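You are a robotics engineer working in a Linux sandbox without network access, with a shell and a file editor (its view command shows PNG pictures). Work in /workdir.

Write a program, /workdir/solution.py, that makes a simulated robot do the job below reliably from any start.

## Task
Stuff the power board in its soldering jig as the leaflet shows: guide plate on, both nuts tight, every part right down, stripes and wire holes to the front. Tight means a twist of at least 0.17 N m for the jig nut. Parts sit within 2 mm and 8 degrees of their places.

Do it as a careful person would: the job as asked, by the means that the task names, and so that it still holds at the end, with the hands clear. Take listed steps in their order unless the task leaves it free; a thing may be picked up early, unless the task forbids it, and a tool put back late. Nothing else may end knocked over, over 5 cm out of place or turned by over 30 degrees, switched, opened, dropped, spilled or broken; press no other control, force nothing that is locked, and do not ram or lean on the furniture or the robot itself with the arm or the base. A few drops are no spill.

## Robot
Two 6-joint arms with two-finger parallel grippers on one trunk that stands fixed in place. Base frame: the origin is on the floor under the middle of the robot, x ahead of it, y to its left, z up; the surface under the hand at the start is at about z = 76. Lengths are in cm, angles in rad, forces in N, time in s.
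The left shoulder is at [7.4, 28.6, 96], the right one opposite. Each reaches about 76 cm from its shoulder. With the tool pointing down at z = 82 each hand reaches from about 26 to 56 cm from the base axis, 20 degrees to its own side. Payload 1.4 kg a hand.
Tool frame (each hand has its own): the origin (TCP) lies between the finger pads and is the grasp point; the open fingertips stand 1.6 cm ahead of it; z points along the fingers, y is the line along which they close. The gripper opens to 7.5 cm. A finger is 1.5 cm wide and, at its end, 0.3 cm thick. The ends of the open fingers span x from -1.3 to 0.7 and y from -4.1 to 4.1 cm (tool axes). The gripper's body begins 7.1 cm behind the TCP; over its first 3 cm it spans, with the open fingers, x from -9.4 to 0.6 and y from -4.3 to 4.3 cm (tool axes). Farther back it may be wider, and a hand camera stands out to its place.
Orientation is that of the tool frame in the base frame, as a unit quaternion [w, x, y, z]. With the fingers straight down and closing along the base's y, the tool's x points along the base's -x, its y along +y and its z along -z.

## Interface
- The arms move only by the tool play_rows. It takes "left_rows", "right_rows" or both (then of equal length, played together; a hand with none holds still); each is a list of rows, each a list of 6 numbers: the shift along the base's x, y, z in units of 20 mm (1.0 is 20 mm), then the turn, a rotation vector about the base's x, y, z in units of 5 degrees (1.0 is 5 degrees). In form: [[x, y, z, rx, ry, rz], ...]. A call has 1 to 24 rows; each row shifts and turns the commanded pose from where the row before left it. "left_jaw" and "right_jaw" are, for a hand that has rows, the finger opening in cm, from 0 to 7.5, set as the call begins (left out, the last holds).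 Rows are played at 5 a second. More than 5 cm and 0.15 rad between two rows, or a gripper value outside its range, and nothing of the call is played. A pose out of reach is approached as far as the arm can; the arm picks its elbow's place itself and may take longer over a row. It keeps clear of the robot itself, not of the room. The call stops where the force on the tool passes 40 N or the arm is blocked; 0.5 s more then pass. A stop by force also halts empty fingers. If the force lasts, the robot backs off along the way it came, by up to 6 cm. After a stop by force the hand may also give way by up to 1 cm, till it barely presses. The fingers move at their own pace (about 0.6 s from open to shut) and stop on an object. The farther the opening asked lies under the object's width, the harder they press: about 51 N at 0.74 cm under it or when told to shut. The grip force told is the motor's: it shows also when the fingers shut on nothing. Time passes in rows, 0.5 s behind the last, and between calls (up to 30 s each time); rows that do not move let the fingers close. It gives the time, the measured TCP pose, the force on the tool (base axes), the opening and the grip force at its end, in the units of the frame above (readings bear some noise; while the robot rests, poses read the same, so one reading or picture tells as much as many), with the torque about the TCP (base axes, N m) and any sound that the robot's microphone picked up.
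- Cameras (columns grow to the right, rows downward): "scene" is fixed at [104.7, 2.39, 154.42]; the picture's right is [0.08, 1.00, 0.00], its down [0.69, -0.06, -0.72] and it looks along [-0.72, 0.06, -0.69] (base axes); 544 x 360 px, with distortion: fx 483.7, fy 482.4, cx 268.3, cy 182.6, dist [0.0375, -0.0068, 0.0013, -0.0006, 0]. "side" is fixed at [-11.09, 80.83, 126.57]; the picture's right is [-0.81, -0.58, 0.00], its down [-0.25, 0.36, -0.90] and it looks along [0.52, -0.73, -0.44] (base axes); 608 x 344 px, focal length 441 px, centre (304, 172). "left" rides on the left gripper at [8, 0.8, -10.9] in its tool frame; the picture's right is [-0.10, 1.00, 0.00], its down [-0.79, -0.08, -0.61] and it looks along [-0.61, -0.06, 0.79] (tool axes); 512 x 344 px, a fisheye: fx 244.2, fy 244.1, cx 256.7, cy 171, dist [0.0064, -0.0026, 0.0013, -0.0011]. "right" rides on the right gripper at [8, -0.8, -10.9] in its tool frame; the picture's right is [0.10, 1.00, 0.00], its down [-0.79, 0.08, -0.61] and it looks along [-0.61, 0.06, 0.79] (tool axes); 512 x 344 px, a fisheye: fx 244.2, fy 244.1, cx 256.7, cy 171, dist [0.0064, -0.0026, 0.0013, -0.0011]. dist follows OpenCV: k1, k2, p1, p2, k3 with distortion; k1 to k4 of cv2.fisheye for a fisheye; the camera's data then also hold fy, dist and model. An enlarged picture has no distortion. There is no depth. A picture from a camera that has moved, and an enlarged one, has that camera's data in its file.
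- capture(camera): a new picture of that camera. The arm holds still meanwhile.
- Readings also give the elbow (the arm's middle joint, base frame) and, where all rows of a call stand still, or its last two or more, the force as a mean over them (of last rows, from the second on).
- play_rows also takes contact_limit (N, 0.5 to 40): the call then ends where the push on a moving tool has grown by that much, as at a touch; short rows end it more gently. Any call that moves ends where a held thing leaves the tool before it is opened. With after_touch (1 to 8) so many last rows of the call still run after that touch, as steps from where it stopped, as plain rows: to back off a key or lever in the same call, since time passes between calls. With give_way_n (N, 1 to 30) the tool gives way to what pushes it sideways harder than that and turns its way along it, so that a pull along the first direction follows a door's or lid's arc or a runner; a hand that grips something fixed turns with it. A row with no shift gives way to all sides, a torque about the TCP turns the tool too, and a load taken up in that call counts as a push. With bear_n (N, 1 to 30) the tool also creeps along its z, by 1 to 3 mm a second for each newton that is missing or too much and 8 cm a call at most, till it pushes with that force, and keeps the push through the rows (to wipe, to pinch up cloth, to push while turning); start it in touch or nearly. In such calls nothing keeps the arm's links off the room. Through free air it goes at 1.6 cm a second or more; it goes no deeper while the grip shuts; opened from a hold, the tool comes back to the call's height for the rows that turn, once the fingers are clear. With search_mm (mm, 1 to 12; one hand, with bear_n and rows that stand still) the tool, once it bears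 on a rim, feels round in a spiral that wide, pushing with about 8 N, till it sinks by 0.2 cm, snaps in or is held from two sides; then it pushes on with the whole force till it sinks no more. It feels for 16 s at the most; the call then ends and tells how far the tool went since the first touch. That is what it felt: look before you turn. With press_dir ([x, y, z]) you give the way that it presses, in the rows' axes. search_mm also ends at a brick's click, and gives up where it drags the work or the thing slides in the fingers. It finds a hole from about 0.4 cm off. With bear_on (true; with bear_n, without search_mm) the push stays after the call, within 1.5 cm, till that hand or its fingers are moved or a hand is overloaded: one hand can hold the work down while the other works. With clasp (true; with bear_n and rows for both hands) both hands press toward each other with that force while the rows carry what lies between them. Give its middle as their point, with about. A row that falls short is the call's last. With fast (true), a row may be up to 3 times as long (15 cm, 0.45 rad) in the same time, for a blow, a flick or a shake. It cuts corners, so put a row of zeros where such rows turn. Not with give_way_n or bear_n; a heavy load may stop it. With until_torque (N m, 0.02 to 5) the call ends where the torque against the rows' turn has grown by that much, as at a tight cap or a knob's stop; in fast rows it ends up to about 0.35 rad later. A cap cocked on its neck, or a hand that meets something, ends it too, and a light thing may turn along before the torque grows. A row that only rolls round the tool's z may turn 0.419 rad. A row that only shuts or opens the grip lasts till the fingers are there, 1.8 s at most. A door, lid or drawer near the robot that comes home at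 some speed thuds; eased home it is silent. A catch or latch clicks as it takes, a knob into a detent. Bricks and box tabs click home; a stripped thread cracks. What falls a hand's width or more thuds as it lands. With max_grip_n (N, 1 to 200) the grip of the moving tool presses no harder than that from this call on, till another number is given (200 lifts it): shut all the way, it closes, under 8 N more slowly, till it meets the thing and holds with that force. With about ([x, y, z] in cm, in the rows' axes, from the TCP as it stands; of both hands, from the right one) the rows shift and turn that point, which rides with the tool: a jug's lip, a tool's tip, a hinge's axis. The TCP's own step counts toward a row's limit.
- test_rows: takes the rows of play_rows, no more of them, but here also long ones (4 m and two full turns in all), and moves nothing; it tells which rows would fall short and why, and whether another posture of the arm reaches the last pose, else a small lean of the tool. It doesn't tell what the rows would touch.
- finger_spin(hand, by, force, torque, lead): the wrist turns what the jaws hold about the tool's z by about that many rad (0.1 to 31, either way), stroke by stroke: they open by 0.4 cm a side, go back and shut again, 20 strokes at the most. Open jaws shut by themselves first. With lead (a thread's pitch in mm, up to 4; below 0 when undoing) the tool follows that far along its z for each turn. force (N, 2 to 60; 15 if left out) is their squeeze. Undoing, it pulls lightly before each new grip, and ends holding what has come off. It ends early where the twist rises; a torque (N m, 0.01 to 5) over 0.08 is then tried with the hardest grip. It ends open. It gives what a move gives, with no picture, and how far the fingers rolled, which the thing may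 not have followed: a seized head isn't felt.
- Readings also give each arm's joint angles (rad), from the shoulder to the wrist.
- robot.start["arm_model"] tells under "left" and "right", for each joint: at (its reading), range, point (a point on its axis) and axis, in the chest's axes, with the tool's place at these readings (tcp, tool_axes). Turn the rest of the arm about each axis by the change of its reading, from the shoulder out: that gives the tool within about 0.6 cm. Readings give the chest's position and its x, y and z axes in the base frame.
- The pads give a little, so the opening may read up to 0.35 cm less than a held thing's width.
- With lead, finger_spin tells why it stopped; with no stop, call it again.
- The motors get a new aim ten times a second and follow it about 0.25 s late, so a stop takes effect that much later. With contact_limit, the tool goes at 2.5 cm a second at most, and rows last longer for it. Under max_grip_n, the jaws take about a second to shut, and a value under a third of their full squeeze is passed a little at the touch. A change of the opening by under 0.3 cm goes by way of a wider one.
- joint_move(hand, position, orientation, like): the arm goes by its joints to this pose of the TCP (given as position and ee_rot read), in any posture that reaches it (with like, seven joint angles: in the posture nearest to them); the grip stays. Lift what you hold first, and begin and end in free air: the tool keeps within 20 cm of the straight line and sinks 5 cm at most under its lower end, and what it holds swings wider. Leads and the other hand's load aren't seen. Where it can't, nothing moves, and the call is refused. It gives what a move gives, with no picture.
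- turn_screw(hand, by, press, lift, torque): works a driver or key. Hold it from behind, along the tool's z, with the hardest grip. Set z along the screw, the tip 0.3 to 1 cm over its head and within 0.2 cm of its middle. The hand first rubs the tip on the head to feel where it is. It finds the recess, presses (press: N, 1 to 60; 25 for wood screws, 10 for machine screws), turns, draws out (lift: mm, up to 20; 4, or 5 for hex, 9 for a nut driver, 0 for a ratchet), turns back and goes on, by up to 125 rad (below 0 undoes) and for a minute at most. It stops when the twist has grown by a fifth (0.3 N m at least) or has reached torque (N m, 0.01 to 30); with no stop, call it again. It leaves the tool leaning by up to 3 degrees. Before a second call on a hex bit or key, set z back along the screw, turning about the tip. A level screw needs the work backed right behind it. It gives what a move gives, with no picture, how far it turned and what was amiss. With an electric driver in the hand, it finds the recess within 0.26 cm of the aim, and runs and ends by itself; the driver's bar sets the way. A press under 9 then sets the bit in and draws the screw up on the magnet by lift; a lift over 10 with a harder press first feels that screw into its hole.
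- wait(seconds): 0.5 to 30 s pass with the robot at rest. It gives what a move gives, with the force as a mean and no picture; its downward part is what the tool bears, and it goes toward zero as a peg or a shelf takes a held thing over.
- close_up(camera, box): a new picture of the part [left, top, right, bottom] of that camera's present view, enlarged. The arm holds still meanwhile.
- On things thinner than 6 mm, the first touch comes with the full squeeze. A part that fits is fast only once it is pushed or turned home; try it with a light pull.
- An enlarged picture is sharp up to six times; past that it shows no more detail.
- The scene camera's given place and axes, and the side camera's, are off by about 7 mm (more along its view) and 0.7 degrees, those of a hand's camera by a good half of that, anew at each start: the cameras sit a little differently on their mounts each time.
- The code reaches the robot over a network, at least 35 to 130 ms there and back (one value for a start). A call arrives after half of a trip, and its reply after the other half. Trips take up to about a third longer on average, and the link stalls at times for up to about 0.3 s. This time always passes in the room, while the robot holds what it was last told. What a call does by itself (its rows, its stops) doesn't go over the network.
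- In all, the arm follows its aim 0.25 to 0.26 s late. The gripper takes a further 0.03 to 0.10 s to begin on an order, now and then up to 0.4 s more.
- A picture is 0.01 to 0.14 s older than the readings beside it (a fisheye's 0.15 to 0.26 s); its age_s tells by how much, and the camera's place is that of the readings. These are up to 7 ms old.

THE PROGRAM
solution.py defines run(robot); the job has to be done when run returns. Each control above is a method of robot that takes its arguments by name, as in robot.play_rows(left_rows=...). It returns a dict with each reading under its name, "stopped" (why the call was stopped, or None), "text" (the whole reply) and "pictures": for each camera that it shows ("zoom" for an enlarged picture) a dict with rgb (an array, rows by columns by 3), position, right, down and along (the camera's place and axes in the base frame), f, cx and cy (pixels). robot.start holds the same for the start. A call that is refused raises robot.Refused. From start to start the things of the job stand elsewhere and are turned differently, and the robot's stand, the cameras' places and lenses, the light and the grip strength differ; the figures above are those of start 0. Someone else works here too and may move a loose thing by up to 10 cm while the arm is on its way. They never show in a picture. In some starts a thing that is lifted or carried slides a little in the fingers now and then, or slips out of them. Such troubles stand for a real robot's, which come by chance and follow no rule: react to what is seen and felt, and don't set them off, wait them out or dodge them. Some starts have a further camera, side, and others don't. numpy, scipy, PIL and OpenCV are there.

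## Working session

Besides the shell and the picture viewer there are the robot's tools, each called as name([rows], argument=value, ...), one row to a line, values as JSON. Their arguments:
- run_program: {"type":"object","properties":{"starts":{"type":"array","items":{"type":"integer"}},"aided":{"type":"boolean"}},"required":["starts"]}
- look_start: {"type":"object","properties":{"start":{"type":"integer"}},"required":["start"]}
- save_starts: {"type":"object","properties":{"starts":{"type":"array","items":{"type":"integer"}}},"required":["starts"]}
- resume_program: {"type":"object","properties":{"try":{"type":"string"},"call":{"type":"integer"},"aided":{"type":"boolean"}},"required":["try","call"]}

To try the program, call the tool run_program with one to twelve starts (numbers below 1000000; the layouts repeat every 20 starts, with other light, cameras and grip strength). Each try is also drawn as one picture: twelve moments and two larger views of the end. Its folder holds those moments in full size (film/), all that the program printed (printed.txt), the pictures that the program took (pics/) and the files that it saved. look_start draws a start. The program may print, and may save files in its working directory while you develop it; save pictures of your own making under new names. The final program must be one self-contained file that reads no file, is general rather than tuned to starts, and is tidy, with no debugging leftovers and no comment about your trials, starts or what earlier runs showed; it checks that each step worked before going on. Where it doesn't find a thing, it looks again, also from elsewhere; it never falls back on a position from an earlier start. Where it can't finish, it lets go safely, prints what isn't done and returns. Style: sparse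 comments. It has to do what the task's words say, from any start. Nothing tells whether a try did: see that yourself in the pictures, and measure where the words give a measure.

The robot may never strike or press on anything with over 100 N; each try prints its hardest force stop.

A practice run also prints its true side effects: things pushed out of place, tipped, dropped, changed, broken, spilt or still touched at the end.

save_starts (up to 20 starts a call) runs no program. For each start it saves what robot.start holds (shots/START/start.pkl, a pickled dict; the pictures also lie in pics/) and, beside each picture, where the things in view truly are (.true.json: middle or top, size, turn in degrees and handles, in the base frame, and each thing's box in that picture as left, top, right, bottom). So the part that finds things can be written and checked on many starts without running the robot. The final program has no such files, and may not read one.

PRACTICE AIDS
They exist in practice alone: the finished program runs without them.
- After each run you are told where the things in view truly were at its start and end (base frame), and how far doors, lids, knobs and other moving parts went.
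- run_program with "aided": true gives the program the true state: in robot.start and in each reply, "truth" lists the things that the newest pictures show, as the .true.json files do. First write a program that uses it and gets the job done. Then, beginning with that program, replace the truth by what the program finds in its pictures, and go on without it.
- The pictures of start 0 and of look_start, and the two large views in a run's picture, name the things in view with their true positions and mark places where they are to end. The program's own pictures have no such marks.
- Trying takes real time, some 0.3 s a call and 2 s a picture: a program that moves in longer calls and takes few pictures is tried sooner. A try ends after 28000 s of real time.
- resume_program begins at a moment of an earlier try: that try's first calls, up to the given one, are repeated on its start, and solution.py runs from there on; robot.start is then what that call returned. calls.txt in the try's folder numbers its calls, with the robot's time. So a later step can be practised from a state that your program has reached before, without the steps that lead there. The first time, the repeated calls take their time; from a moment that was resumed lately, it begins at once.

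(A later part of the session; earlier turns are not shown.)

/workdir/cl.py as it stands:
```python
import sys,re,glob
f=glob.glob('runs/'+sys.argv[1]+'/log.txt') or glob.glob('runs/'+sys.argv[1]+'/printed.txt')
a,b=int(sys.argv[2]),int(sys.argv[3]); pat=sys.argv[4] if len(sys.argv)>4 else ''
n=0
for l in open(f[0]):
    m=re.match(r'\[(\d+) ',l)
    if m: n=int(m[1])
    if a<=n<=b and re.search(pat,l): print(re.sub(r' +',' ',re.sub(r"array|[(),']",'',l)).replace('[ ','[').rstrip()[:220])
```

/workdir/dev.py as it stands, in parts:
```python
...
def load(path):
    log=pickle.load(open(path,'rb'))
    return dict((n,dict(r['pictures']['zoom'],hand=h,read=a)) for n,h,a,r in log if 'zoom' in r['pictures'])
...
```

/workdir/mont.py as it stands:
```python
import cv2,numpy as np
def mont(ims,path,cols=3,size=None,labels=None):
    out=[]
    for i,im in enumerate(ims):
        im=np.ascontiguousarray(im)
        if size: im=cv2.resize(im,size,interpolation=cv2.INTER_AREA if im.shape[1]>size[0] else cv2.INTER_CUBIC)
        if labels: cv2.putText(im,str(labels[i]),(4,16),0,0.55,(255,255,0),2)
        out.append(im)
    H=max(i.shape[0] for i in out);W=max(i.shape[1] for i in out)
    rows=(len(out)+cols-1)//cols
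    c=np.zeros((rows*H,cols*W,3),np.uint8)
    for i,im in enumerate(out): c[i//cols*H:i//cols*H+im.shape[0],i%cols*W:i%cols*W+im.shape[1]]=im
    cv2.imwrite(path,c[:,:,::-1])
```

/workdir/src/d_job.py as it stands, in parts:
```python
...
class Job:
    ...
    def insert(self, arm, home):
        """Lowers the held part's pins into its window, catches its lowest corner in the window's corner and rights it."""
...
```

```bash
cd /workdir; grep -h "stopped in" runs/024_start{3,4,12}/log.txt | cut -c1-260; python cl.py 024_start3 343 418 "stroke|nut |settle|observe" | cut -c1-110 | tail -22; python - <<'E'
import pickle,numpy as np
np.set_printoptions(precision=2,suppress=True,linewidth=220)
for run,a,b in (('024_start3',398,408),('024_start4',243,254),('024_start12',280,290),('024_start12',338,346)):
    print(run)
    for m in pickle.load(open(f'runs/{run}/moves.pkl','rb')):
        if a<=m[0]<=b: print(m[0],len(m[4]),'cmd',m[4][-1],'q',m[5],'F',np.array(m[9][:3]).round(0),m[8][:3,3],m[10])
E
python - <<'E'
import cv2,numpy as np,sys
sys.path.insert(0,'/workdir')
from mont import mont
ims=[cv2.resize(cv2.imread(f'/workdir/runs/{r}/o{n:04d}.jpg')[150:370,150:370,::-1],None,fx=1.8,fy=1.8,interpolation=cv2.INTER_CUBIC) for r,n in (('024_start4',209),('024_start4',211),('024_start15',283),('024_start15',285))]
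mont(ims,'/workdir/v/a.png',4)
E
```

```text
[403 694s] CALL play_rows {'fast': True} ['stopped in row 9 (right hand): the held thing left the tool; the commanded pose is now the measured one']
[418 718s] CALL play_rows {'right_jaw': 2.2} ['stops so far: 1, the hardest at 40 N', 'stopped in row 2 (right hand): the force on the tool passed its limit at 40 N (the readings are from after the stop); the commanded pose is now the measured one']
[161 302s] CALL play_rows {'fast': True} ['stopped in row 17 (left hand): the held thing left the tool; the commanded pose is now the measured one']
[169 315s] CALL play_rows {'fast': True} ['stopped in row 14 (left hand): the held thing left the tool; the commanded pose is now the measured one']
[170 313s] CALL play_rows {'fast': True} ['stopped in row 17 (left hand): the held thing left the tool; the commanded pose is now the measured one']
[219 414s] CALL play_rows {'fast': True} ['stopped in row 11 (left hand): the held thing left the tool; the commanded pose is now the measured one']
[257 484s] CALL play_rows {} ['stopped in row 9 (left hand): the held thing left the tool; the commanded pose is now the measured one']
[345 622s] CALL play_rows {'fast': True} ['stopped in row 3 (right hand): the held thing left the tool; the commanded pose is now the measured one']
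[376 648s] nut [0.03 -0.02 1.72]
[379 652s] settle False 3 [0.04 0.03 -0.22 -0.1 0.17 0.04]
[381 657s] stroke 4 1.7229394061237286 0.08 7.7 2.36
[384 662s] observe right [-0.02 0.06 0.07 0.06 -0.05 0.15] 234
[384 662s] nut [0.03 -0.02 1.67]
[385 663s] settle True 1 [-0.06 0.02 -0.05 0.12 -0.03 -0.12]
[387 668s] stroke 5 1.6746964408228564 0.09 13.8 2.42
[390 673s] observe right [0.03 -0. 0.12 0.07 -0.1 -0.02] 256
[390 673s] nut [0.03 -0.02 1.61]
[393 676s] settle True 3 [-0.09 -0.05 -0.06 -0.36 0.41 -0.09]
[395 682s] stroke 6 1.6077435990098081 0.08 10.9 2.32
[398 686s] observe right [-0. 0.06 0.06 0.06 -0.07 0.12] 232
[398 686s] nut [0.03 -0.02 1.57]
[401 690s] settle False 3 [-0.19 -0.1 -0.73 -0.24 0.41 -0.16]
[403 694s] stroke 7 1.5677036455309405 -0.06 0.1 2.11
[406 699s] observe right [-0.06 0. -0.01 -0.12 0.09 0.06] 259
[406 699s] nut [0.03 -0.01 1.55]
[409 703s] settle False 3 [0.09 -0.01 0.16 0.25 -2.39 -2.26]
[411 708s] stroke 8 1.5503536460201133 0.15 17.5 2.41
[414 713s] observe right [-0.09 -0.02 0.08 -0.02 0.09 -0.03] 224
[414 713s] nut [0.03 -0.02 1.49]
[417 716s] settle False 3 [-0.03 -0.15 0.48 2.47 -3.24 -0.14]
024_start3
399 2 cmd [ 0.63  1.07  0.86  1.2   1.37 -1.55] q [ 0.62  1.05  0.86  1.18  1.37 -1.54] F [6. 4. 1.] [47.28 -2.72 81.46] settle
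400 2 cmd [ 0.63  1.06  0.83  1.19  1.37 -1.54] q [ 0.62  1.05  0.83  1.2   1.37 -1.54] F [-6. -4. -2.] [47.77 -2.39 82.48] settle
401 2 cmd [ 0.63  1.05  0.87  1.16  1.37 -1.56] q [ 0.62  1.05  0.83  1.2   1.37 -1.54] F [6. 4. 1.] [47.66 -2.47 82.43] settle
402 2 cmd [ 0.63  1.05  0.86  1.16  1.37 -1.56] q [ 0.62  1.05  0.83  1.2   1.37 -1.55] F [4. 3. 1.] [47.6  -2.5  82.38] grip
403 15 cmd [0.57 1.1  0.77 1.32 1.7  1.92] q [0.61 1.04 0.82 1.06 1.57 0.02] F [8. 5. 0.] [46.97 -2.52 83.07] follow
404 2 cmd [0.61 1.04 0.82 1.06 1.57 0.02] q [ 0.61  1.04  0.82  1.05  1.57 -0.03] F [-1. -0. -1.] [47.28 -2.59 83.07] grip
405 14 cmd [ 0.64  1.08  0.87  1.16  1.36 -1.56] q [ 0.61  1.1   0.76  1.25  1.34 -1.63] F [2. 1. 3.] [47.93 -2.47 81.69] follow
407 2 cmd [ 0.64  1.09  0.78  1.28  1.38 -1.57] q [ 0.62  1.1   0.76  1.28  1.34 -1.63] F [2. 0. 2.] [47.07 -2.44 81.59] settle
408 2 cmd [ 0.63  1.09  0.74  1.24  1.39 -1.57] q [ 0.62  1.11  0.7   1.28  1.35 -1.6 ] F [-12.  -9.  -0.] [48.06 -1.99 82.31] settle
024_start4
243 7 cmd [ 0.57  0.96  1.08  0.89  1.37 -0.66] q [ 0.57  0.91  1.08  0.89  1.37 -0.66] F [-2. -1.  2.] [48.2  -1.94 83.74] dip
244 13 cmd [ 0.58  0.91  1.1   0.92  1.35 -0.65] q [ 0.57  0.92  1.08  0.88  1.37 -0.66] F [11.  4. -0.] [48.18 -1.86 83.31] follow
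245 13 cmd [0.64 1.22 0.58 1.41 1.92 1.48] q [0.63 1.32 0.35 1.56 1.92 1.45] F [6. 2. 3.] [47.18 -1.42 81.92] follow
246 5 cmd [0.64 1.12 0.59 1.38 1.92 1.48] q [0.64 1.29 0.37 1.53 1.93 1.45] F [6. 2. 2.] [47.98 -0.82 83.01] follow
247 4 cmd [0.62 1.14 0.6  1.38 1.89 1.48] q [0.64 1.28 0.39 1.51 1.93 1.45] F [7. 4. 3.] [47.99 -0.85 82.95] follow
248 2 cmd [0.62 1.14 0.6  1.38 1.89 1.48] q [0.64 1.27 0.41 1.51 1.93 1.45] F [2. 2. 1.] [47.74 -0.96 82.68] grip
249 12 cmd [ 0.54  1.17  0.67  1.31  1.2  -1.51] q [ 0.56  0.93  1.12  0.93  1.17 -1.51] F [-8. -2.  5.] [48.1  -0.69 81.88] follow
251 2 cmd [ 0.54  0.96  1.06  1.03  1.24 -1.45] q [ 0.54  0.93  1.12  0.99  1.2  -1.5 ] F [-8. -4. -1.] [47.93 -2.46 82.12] settle
252 2 cmd [ 0.56  0.94  1.07  1.01  1.23 -1.45] q [ 0.55  0.93  1.08  1.02  1.22 -1.46] F [-7. -5. -1.] [48.06 -2.36 82.92] settle
253 2 cmd [ 0.56  0.99  1.02  1.05  1.23 -1.42] q [ 0.55  0.95  1.03  1.06  1.22 -1.44] F [-11.  -6.  -0.] [48.04 -2.18 83.24] settle
254 2 cmd [ 0.56  0.98  1.02  1.05  1.23 -1.42] q [ 0.55  0.95  1.03  1.04  1.23 -1.44] F [-7. -6. -0.] [48.41 -1.93 83.35] grip
024_start12
280 21 cmd [0.87 0.89 1.22 0.91 1.71 0.85] q [0.86 0.86 1.18 0.93 1.7  0.83] F [3. 1. 2.] [35.79  6.   82.73] follow
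282 3 cmd [0.88 0.9  1.27 0.87 1.67 0.85] q [0.86 0.87 1.24 0.88 1.69 0.84] F [ 0. -1.  4.] [35.58  6.07 81.07] follow
284 5 cmd [0.88 0.92 1.28 0.83 1.67 0.82] q [0.86 0.89 1.26 0.84 1.68 0.84] F [0. 1. 3.] [35.22  5.81 79.21] follow
285 2 cmd [0.88 0.93 1.27 0.86 1.68 0.83] q [0.86 0.9  1.26 0.84 1.68 0.84] F [-1. -4.  2.] [35.07  5.63 78.99] settle
286 3 cmd [0.88 0.92 1.27 0.86 1.68 0.83] q [0.86 0.9  1.26 0.84 1.68 0.84] F [-2. -3.  3.] [35.04  5.59 78.99] grip
287 6 cmd [0.87 0.79 1.12 1.07 1.68 0.83] q [0.86 0.82 1.14 1.05 1.68 0.83] F [-0. -2. -4.] [34.9   5.58 85.27] follow
289 2 cmd [0.85 0.86 1.09 1.08 1.66 0.83] q [0.86 0.82 1.12 1.06 1.67 0.83] F [-8. -8. -0.] [35.14  5.57 85.71] follow
290 6 cmd [0.87 0.93 1.25 0.87 1.66 0.83] q [0.86 0.89 1.24 0.88 1.67 0.83] F [1. 1. 2.] [34.91  5.73 80.05] follow
024_start12
338 2 cmd [0.57 1.04 0.79 1.31 1.72 1.93] q [0.57 1.11 0.71 1.38 1.73 1.96] F [13.  9. -0.] [47.99 -1.71 82.99] grip
339 14 cmd [ 0.63  1.05  0.79  1.24  1.37 -1.6 ] q [ 0.62  1.09  0.73  1.29  1.37 -1.58] F [-1. -2. -2.] [48.03 -2.43 83.07] follow
341 2 cmd [ 0.63  1.14  0.74  1.27  1.4  -1.59] q [ 0.62  1.13  0.72  1.29  1.38 -1.58] F [-5. -4. -1.] [47.94 -2.28 81.62] settle
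342 2 cmd [ 0.63  1.08  0.73  1.31  1.39 -1.59] q [ 0.62  1.13  0.71  1.31  1.38 -1.58] F [-1. -0. -3.] [47.78 -2.39 81.92] settle
343 2 cmd [ 0.62  1.11  0.67  1.33  1.39 -1.58] q [ 0.62  1.13  0.65  1.32  1.38 -1.58] F [ 3.  3. -1.] [48.59 -1.82 83.32] settle
344 2 cmd [ 0.62  1.11  0.67  1.33  1.39 -1.58] q [ 0.62  1.13  0.65  1.35  1.38 -1.58] F [-8. -6. -0.] [48.09 -2.17 83.32] grip
345 15 cmd [0.59 1.11 0.73 1.37 1.71 1.98] q [ 0.62  1.13  0.63  1.33  1.39 -1.49] F [-1. -0. -1.] [48.38 -2.03 83.75] follow
346 2 cmd [ 0.62  1.13  0.63  1.33  1.39 -1.49] q [ 0.62  1.13  0.63  1.33  1.39 -1.53] F [5. 4. 2.] [48.52 -1.95 83.75] grip
```

View /workdir/v/a.png

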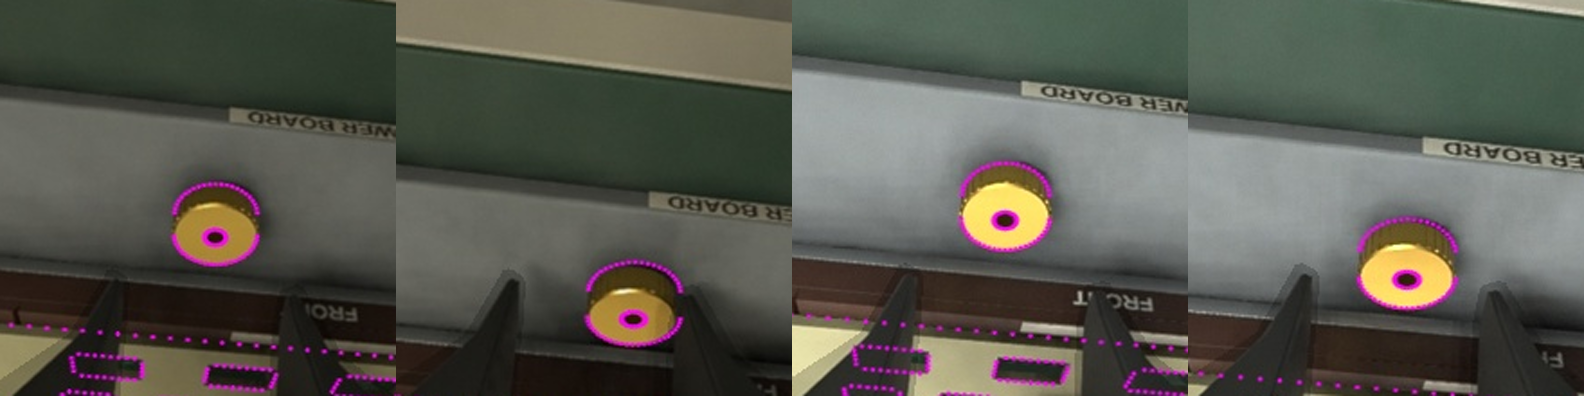

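```bash
cd /workdir && wc -l src/*.py && cat src/a_geom.py && cat src/c_arm.py
```

```text
  136 src/a_geom.py
  336 src/a_look.py
  125 src/b_view.py
  309 src/c_arm.py
  415 src/d_job.py
 1321 total
import copy
import itertools

import cv2
import numpy as np
from numpy.linalg import inv, norm
from scipy.spatial.transform import Rotation

DOWN = np.diag([-1.0, 1.0, -1.0])


def rot(vector):
    return cv2.Rodrigues(np.array(vector, float))[0]


def rotvec(R):
    return Rotation.from_matrix(R).as_rotvec()


def rx(degrees):
    return rot([np.radians(degrees), 0, 0])


def ry(degrees):
    return rot([0, np.radians(degrees), 0])


def rz(degrees):
    return rot([0, 0, np.radians(degrees)])


def pose(p=(0, 0, 0), R=np.eye(3)):
    T = np.eye(4)
    T[:3, :3], T[:3, 3] = R, p
    return T


def nudge(v):
    return pose(v[:3], rot(v[3:]))


def gap(A, B):
    """Shift and turn that take pose A to pose B, in A's axes."""
    D = inv(A) @ B
    return np.r_[D[:3, 3], rotvec(D[:3, :3])]


def apply(T, X):
    return np.asarray(X, float) @ T[:3, :3].T + T[:3, 3]


def raised(T, height):
    return pose((0, 0, height)) @ T


def levelled(T):
    return pose(T[:3, 3], rz(yaw_of(T)))


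def apart(A, B):
    return norm(A[:2, 3] - B[:2, 3])


def yaw_of(T):
    return np.degrees(np.arctan2(T[1, 0] - T[0, 1], T[0, 0] + T[1, 1]))


def tilt_of(T):
    return np.degrees(np.arccos(np.clip(T[2, 2], -1, 1)))


# An edge model has a row for each point: place, tangent, and the sign of the step in brightness toward the
# tangent's right as seen from the camera (0 if unknown). Outlines run so that their right is outward.
# A sign of size COLOUR stands for a step in how much a pixel has of the thing's colour.
COLOUR = 2


def signed(edges, sign):
    return np.c_[edges[:, :6], np.full(len(edges), sign)]


def line(a, b, n, sign=0):
    a, b = np.array(a, float), np.array(b, float)
    t = (np.arange(n)[:, None] + 1) / (n + 1)
    return np.c_[a + (b - a) * t, np.tile(np.r_[(b - a) / norm(b - a), sign], (n, 1))]


def corners(x, y, w, h, z):
    return np.array([(x + i * w / 2, y + j * h / 2, z) for i, j in ((-1, -1), (1, -1), (1, 1), (-1, 1))])


def outline(x, y, w, h, z, sign=0, step=0.3):
    c = corners(x, y, w, h, z)
    return np.vstack([line(c[i - 1], c[i], max(2, int(norm(c[i] - c[i - 1]) / step)), sign) for i in range(4)])


def ring(x, y, r, z, sign=0, n=24):
    a = np.arange(n) * 2 * np.pi / n
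    return np.c_[x + r * np.cos(a), y + r * np.sin(a), z + 0 * a, -np.sin(a), np.cos(a), 0 * a, sign + 0 * a]


def facing(edges, eye):
    """Which points of a level outline belong to a wall that the eye sees from outside."""
    return ((eye[:2] - edges[:, :2]) * np.c_[edges[:, 4], -edges[:, 3]]).sum(1) > 0


def lowered(edges, depth):
    return edges - np.outer(np.broadcast_to(depth, len(edges)), [0, 0, 1, 0, 0, 0, 0])


def unblocked(edges, eye, blocks):
    """The points that the eye sees past some upright blocks, each given as (x, y, length, width, top)."""
    bounds = np.array([[(x - w / 2 - 0.15, y - h / 2 - 0.15, -1), (x + w / 2 + 0.15, y + h / 2 + 0.15, top + 0.1)]
                       for x, y, w, h, top in blocks])
    X = edges[:, None, None, :3]
    t = (bounds - X) / (eye - X + 1e-9)
    enter, leave = t.min(2).max(2), t.max(2).min(2)
    return edges[~((enter < leave) & (leave > 0)).any(1)]


def prism(eye, w, h, top, foot, round_=False, step=0.15):
    """Silhouette of an upright block or cylinder, and the edges inside it."""
    if round_:
        rim = ring(0, 0, w / 2, top, n=int(np.pi * w / step))
        half = np.arccos(min(w / 2 / norm(eye[:2]), 1))
        posts = [(w / 2 * np.cos(a), w / 2 * np.sin(a)) for a in np.arctan2(eye[1], eye[0]) + np.array([-half, half])]
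        sides = [line((*posts[0], top), (*posts[0], foot), 10), line((*posts[1], foot), (*posts[1], top), 10)]
    else:
        rim = outline(0, 0, w, h, top, step=step)
        c = corners(0, 0, w, h, top)
        seen = [eye[0] < -w / 2, eye[1] < -h / 2, eye[0] > w / 2, eye[1] > h / 2]
        down = np.array([0, 0, foot - top])
        sides = [line(*((c[i], c[i] + down) if seen[(i + 1) % 4] else (c[i] + down, c[i])), 10)
                 for i in range(4) if seen[i] != seen[(i + 1) % 4]]
    near = facing(rim, eye)
    return np.vstack([lowered(rim, near * (top - foot))] + sides), rim[near]


class Trouble(Exception):
    pass


class Chain:
    """An arm's kinematics."""
    JOINTS = [0, 1, 3, 4, 5, 6]

    def __init__(self, model, chest):
        self.at = np.array(model["at"])[self.JOINTS]
        self.limits = np.array(model["range"])[self.JOINTS]
        self.points = apply(chest, np.array(model["point"])[self.JOINTS])
        self.axes = np.array(model["axis"])[self.JOINTS] @ chest[:3, :3].T
        self.axes /= norm(self.axes, axis=1, keepdims=True)
        self.tool = chest @ pose(model["tcp"], rot(rotvec(np.array(model["tool_axes"]).T)))

    def forward(self, q):
        T, axes, points = np.eye(4), [], []
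        for axis, point, angle in zip(self.axes, self.points, q - self.at):
            axes.append(T[:3, :3] @ axis)
            points.append(apply(T, point))
            R = rot(axis * angle)
            T = T @ pose(point - R @ point, R)
        T = T @ self.tool
        return T, np.c_[np.cross(axes, T[:3, 3] - np.array(points)), axes].T

    def solve(self, goal, q):
        """Joint angles for a pose, or None where it is out of comfortable reach."""
        for _ in range(25):
            T, J = self.forward(q)
            miss = np.r_[goal[:3, 3] - T[:3, 3], rotvec(goal[:3, :3] @ T[:3, :3].T)]
            if norm(miss) < 1e-4:
                return q
            step = np.linalg.lstsq(J, miss, rcond=None)[0]
            q = q + step * min(1, 0.4 / np.abs(step).max())
        return None

    def easy(self, q, margin=0.0):
        if q is None:
            return False
        T, _ = self.forward(np.r_[q[:3], self.at[3:]])
        wrist = apply(T @ inv(self.tool), self.points[3])
        shoulder = apply(self.forward(np.r_[q[0], self.at[1:]])[0] @ inv(self.tool), self.points[1])
        span = norm(self.points[2] - self.points[1]) + norm(self.points[3] - self.points[2])
        within = (q > self.limits[:, 0] + 0.05 + margin) & (q < self.limits[:, 1] - 0.05 - margin)
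        return within.all() and norm(wrist - shoulder) < span * (0.985 - 0.1 * margin)


class Arm:
    """Moves one arm against its joints' friction and keeps track of where its tool truly is."""
    PLAY = np.array([3.0, 2.2, 2.5, 3.0, 2.8, 2.5]) * 1e-3
    BAND = np.array([10, 29, 19, 16, 16, 16]) * 1e-3
    SCATTER = np.array([1.0, 2.5, 2.5, 1.8, 1.8, 1.8]) * 1e-3
    STIFFNESS = np.array([80, 80, 80, 10, 10, 10]) * 100.0
    # Spread of the errors in the readings: passing and lasting ones of the joints, of the stand, of the tool.
    ERRORS = np.r_[[0.0025] * 6, [0.04] * 6, 2, 2, 1, 0.012, 0.012, 0.06, [0.2] * 3, [0.008] * 3]
    HUB = pose((45, 0, 80))
    WIDE, MIDDLE, NEAR = [76, 0, 436, 300], [116, 0, 396, 250], [156, 30, 356, 230]

    def __init__(self, robot, side):
        self.robot, self.side = robot, side
        self.way = 1 if side == "left" else -1
        start = robot.start
        chest = pose(start["chest position"], rot(rotvec(np.array(start["chest axes"]).T)))
        self.chain = Chain(start["arm_model"][side], chest)
        self.q = np.array(start[side + "_joint angles"])[Chain.JOINTS]
        self.errors, self.doubt = np.zeros(24), np.diag(self.ERRORS ** 2)
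        J = self.chain.forward(self.q)[1][:3]
        self.doubt[6:12, 6:12] = inv(inv(self.doubt[6:12, 6:12]) + J.T @ J / 0.6 ** 2)
        self.take(start)
        self.command = self.q.copy()
        self.band = self.BAND.copy()
        self.variance = np.array([np.diag([0.01, 0.15 * band]) ** 2 for band in self.band])
        camera = start["pictures"][side]
        axes = rot(rotvec(np.c_[camera["right"], camera["down"], camera["along"]]))
        self.eye = inv(pose(camera["position"], axes)) @ self.tool
        self.grey = self.load = self.local = self.span = None

    def take(self, reply):
        """Notes a reading. The links follow the motors only once the gears' play is taken up."""
        self.reply = reply
        motors = np.array(reply[self.side + "_joint angles"])[Chain.JOINTS]
        before, self.q = self.q, np.clip(self.q, motors - self.PLAY, motors + self.PLAY)
        kept = np.r_[np.exp(-norm(self.q - before) / 0.6 - 0.04 * (self.q != before)), np.ones(18)]
        self.errors = self.errors * kept
        self.doubt = self.doubt * np.outer(kept, kept) + np.diag((1 - kept ** 2) * self.ERRORS ** 2)
        self.tool = self.place(self.errors)
        self.opening = reply[self.side + "_grip_width"]
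        self.squeeze = reply[self.side + "_finger_force"]

    def stand(self, errors):
        return self.HUB @ nudge(errors[12:18]) @ inv(self.HUB)

    def place(self, errors, turn=0):
        return self.stand(errors) @ self.chain.forward(self.q + turn + errors[:6] + errors[6:12])[0] @ nudge(errors[18:])

    def jacobian(self, q, point):
        T, J = self.chain.forward(q + self.errors[6:12])
        turn = rot(self.errors[15:18])
        return np.r_[turn @ (J[:3] + np.cross(J[3:].T, T[:3, :3] @ point).T), turn @ J[3:]]

    def joints(self, T, near):
        offset = self.errors[:6] + self.errors[6:12]
        q = self.chain.solve(inv(self.stand(self.errors)) @ T @ inv(nudge(self.errors[18:])), near + offset)
        return None if q is None else q - offset

    def solved(self, T, near):
        q = self.joints(T, near)
        if not self.chain.easy(q, -0.04):
            raise Trouble("a pose is out of the %s arm's reach" % self.side)
        return q

    def reaches(self, T, margin=0.05):
        return self.chain.easy(self.joints(T, self.chain.at), margin)

    def observe(self, view, seen, known, unknown=(0, 0, 0, 0, 0, 0)):
        """A Kalman filter for the errors, fed with a thing as seen in a view and its known place."""
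        def miss(errors):
            return gap(seen, self.eye @ inv(self.place(errors)) @ known)

        noise = view.covariance + np.diag(np.add(unknown, [0.01] * 3 + [0.0004] * 3) ** 2)
        errors = self.errors
        for attempt in range(3):
            e = miss(errors)
            H = np.array([miss(errors + d) - e for d in np.eye(24) * 1e-5]).T / 1e-5
            if attempt == 0:
                surprise = e @ np.linalg.solve(H @ self.doubt @ H.T + noise, e)
                self.doubt[:6, :6] += np.eye(6) * 0.0007 ** 2 * max(surprise - 10, 0)
            S = H @ self.doubt @ H.T + noise
            gain = self.doubt @ H.T @ inv(S)
            errors = self.errors + gain @ (H @ (errors - self.errors) - e)
        self.doubt = self.doubt - gain @ S @ gain.T
        self.errors, self.doubt = errors, (self.doubt + self.doubt.T) / 2
        self.tool = self.place(errors)
        view.world = self.eye @ inv(self.tool)

    # Motion

    def play(self, commands, jaw=None, free=True, **options):
        rows, T = [], self.chain.forward(self.command)[0]
        for command in commands:
            N = self.chain.forward(command)[0]
            shift, turn = N[:3, 3] - T[:3, 3], rotvec(N[:3, :3] @ T[:3, :3].T)
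            parts = int(max(norm(shift) / 4.8, norm(turn) / 0.145) / (3 if options.get("fast") else 1)) + 1
            rows += [list(np.r_[shift / 2, np.degrees(turn) / 5] / parts)] * parts
            T = N
        if jaw is not None:
            options[self.side + "_jaw"] = float(np.clip(jaw, 0, 7.5))
        before = self.q
        for chunk in np.array_split(rows, (len(rows) - 1) // 24 + 1):
            self.take(self.robot.play_rows(**{self.side + "_rows": chunk.tolist()}, **options))
            if self.load and self.opening < self.span - 0.6:
                self.forget_slack()
                lost, self.load = self.load, None
                raise Trouble("the %s slipped out of the fingers" % lost.name)
            if self.reply["stopped"]:
                self.forget_slack()
                return False
        self.command = np.array(commands[-1])
        self.variance[:, 0, 0] += (norm(self.q - before) * 0.01) ** 2 + 1e-6
        if free:
            self.learn_slack(self.q - before)
        return True

    def learn_slack(self, travel):
        """A Kalman filter for the middle and the width of each joint's dead band."""
        slack = self.command - self.q
        way = np.sign(slack)
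        ran = travel * way > 0.003
        H = np.c_[np.ones(6), way]
        PH = np.einsum("jab,jb->ja", self.variance, H)
        gain = PH * (ran / ((PH * H).sum(1) + (2.2 * self.SCATTER) ** 2 + (0.012 * travel) ** 2))[:, None]
        middle, width = gain.T * (slack - way * self.band)
        self.variance -= gain[:, :, None] * PH[:, None]
        self.variance[:, 1, 1] += (0.01 * self.BAND) ** 2
        self.band = np.clip(self.band + width, 0.6 * self.BAND, 1.6 * self.BAND)
        self.command = self.q + np.clip(slack - middle, -2 * self.band, 2 * self.band)

    def forget_slack(self):
        self.command = self.q.copy()
        self.variance[:, 0, 0] += self.band ** 2

    def route(self, goals, step):
        """Joint angles along straight lines through the goals."""
        path, T = [self.q], self.tool
        for goal in goals:
            turn = rotvec(goal[:3, :3] @ T[:3, :3].T)
            n = int(max(norm(goal[:3, 3] - T[:3, 3]) / step, norm(turn) / min(0.13, 0.1 * step))) + 1
            for t in np.arange(1, n + 1) / n:
                path.append(self.solved(pose(T[:3, 3] + t * (goal[:3, 3] - T[:3, 3]), rot(turn * t) @ T[:3, :3]), path[-1]))
            T = goal

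    def follow(self, path, rest=1, **options):
        """Leads each joint by its dead band, on the side to which it is going."""
        slack, commands = self.command - self.q, []
        anchor = path[0].copy()
        for q in path[1:]:
            going = np.abs(q - anchor) > 0.002
            slack = np.where(going, np.sign(q - anchor) * self.band, np.clip(slack, -self.band, self.band))
            anchor = np.where(going, q, anchor)
            commands.append(q + slack)
        return self.play(commands + commands[-1:] * rest, **options)

    def go(self, *goals, step=2.5, **options):
        return self.follow(self.route(goals, step), **options)

    def miss(self, goal, point, arc=False):
        """What is left to a goal at a point of the tool, in cm and degrees, and how the joints act on that.
        With arc, it leaves out what lowering the shoulder to the goal's height would put right."""
        T, J = self.tool, self.jacobian(self.q, point)
        miss = np.r_[apply(goal, point) - apply(T, point), np.degrees(rotvec(goal[:3, :3] @ T[:3, :3].T))]
        J, slide = np.r_[J[:3], np.degrees(J[3:])], np.eye(6)
        if arc:
            slide[:, 2] += slide[2] - J[:, 1] / J[2, 1]
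        return slide @ miss, slide @ J

    def near(self, goal, within, point, arc=False):
        return (np.abs(self.miss(goal, point, arc)[0]) < within).all()

    def settle(self, goal, within, point, arc=False, tries=4):
        """Nudges as few joints as will do, till a point of the tool is within these cm and degrees of the goal."""
        for _ in range(tries):
            if self.near(goal, within, point, arc):
                return
            miss, J = self.miss(goal, point, arc)
            miss, J = miss / within, (J.T / within).T
            best, change = np.inf, None
            for used in itertools.product((False, True), repeat=6):
                A = J * used
                d = np.linalg.solve(A.T @ A + np.eye(6) * 400, A.T @ miss)
                cost = norm(A @ d - miss) ** 2 + norm(A * self.SCATTER) ** 2 + 400 * norm(d) ** 2
                if any(used) and cost < best:
                    best, change = cost, d
            way, slack = np.sign(change), self.command - self.q
            lead = np.where(way != 0, way * np.maximum(self.band, way * slack), 0.5 * slack)
            self.play([self.q + change + lead] * 2)

    def shoulder_turn(self, q, height):
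        return np.eye(6)[1] * height / self.jacobian(q, PAD)[2, 1]

    def over(self, T, height):
        """The pose from which a dip by this height ends at T."""
        q = self.solved(T, self.q)
        return self.place(self.errors, q + self.shoulder_turn(q, height) - self.q)

    def dip(self, depth):
        """Lowers the tool by the shoulder alone: joints that stick and slip apart would take it off its line."""
        turn = self.shoulder_turn(self.q, -depth)
        steps = np.r_[np.linspace(0, 1, int(depth / 0.3) + 2), 1]
        self.play([self.q + np.sign(turn) * self.band + turn * t for t in steps], free=False)

    def bear(self, steps, point=(0, 0, 0), local=None, free=False, **options):
        """Takes a held thing through steps of (pose, force, rows). The joints' springs give the force at a point of it."""
        path, local = [self.q], self.local if local is None else local
        for T, force, rows in steps:
            q = self.solved(T @ inv(local), path[-1])
            load = self.jacobian(q, apply(local, point))[:3].T @ (rz(yaw_of(T)) @ force)
            path += list(np.linspace(path[-1], q + load / self.STIFFNESS, rows + 1)[1:])
        return self.follow(np.array(path), free=free, **options)

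    def held_off(self, T):
        """How far the held thing is from a pose, in cm and degrees."""
        return gap(T, self.tool @ self.local) * np.r_[1, 1, 1, np.degrees([1, 1, 1])]

    def grip(self, opening, rows=3, **options):
        self.play([self.command] * rows, jaw=opening, free=False, **options)
        self.variance[:, 0, 0] += 0.003 ** 2

    # Sight

    def look(self, box=WIDE):
        view = View(self.robot.close_up(camera=self.side, box=list(box))["pictures"]["zoom"])
        view.world = self.eye @ inv(self.tool)
        if self.grey is not None:
            for way, hull in itertools.product((-1, 1), FINGER_HULLS):
                view.hide(self.eye, (np.array(hull) + (0, self.opening / 2, 0)) * (1, way, 1))
            view.hide(self.eye, GRIPPER_BODY)
            view.balance(self.grey * self.finger_colour(view).mean() / self.grey.mean())
        return view

    def learn_camera(self):
        """Finds the camera's true place on the hand, and its colour cast, from the look of the fingers."""
        self.grey = None
        view = self.look([166, 90, 346, 270])
        edges = finger_edges(self.opening)
        brightness = np.log(view.smooth.max(2) + 10)
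        best = (-np.inf, None)
        for depth in np.arange(-1.6, 1.7, 0.4):
            T = pose((0, 0, depth)) @ self.eye
            u, n = view.normals(T, edges)
            span = np.arange(-50, 51, 2)
            shifts = np.stack(np.meshgrid(span, span), -1).reshape(-1, 1, 2)
            steps = view.sample(shifts + u - 3 * n, brightness) - view.sample(shifts + u + 3 * n, brightness)
            score = np.clip(steps, -0.3, 0.3).mean(1)
            if score.max() > best[0]:
                best = (score.max(), pose(np.r_[shifts[score.argmax(), 0] * 14.5 / view.f, 0]) @ T)
        eye, share = view.fit(best[1], edges, (0.5, 0.5, 0.5, 0.001, 0.001, 0.003), (5, 3, 2, 1.5), least=4)
        if share < 0.8:
            return False
        self.eye = eye
        self.grey = self.finger_colour(view)
        return True

    def finger_colour(self, view):
        spots = [(0.8, way * (self.opening / 2 + y), z) for way in (-1, 1) for y in (0.6, 0.8, 1.0) for z in (-2.8, -3.2, -3.6)]
        return np.median(view.sample(view.project(self.eye, spots)), axis=0)
```

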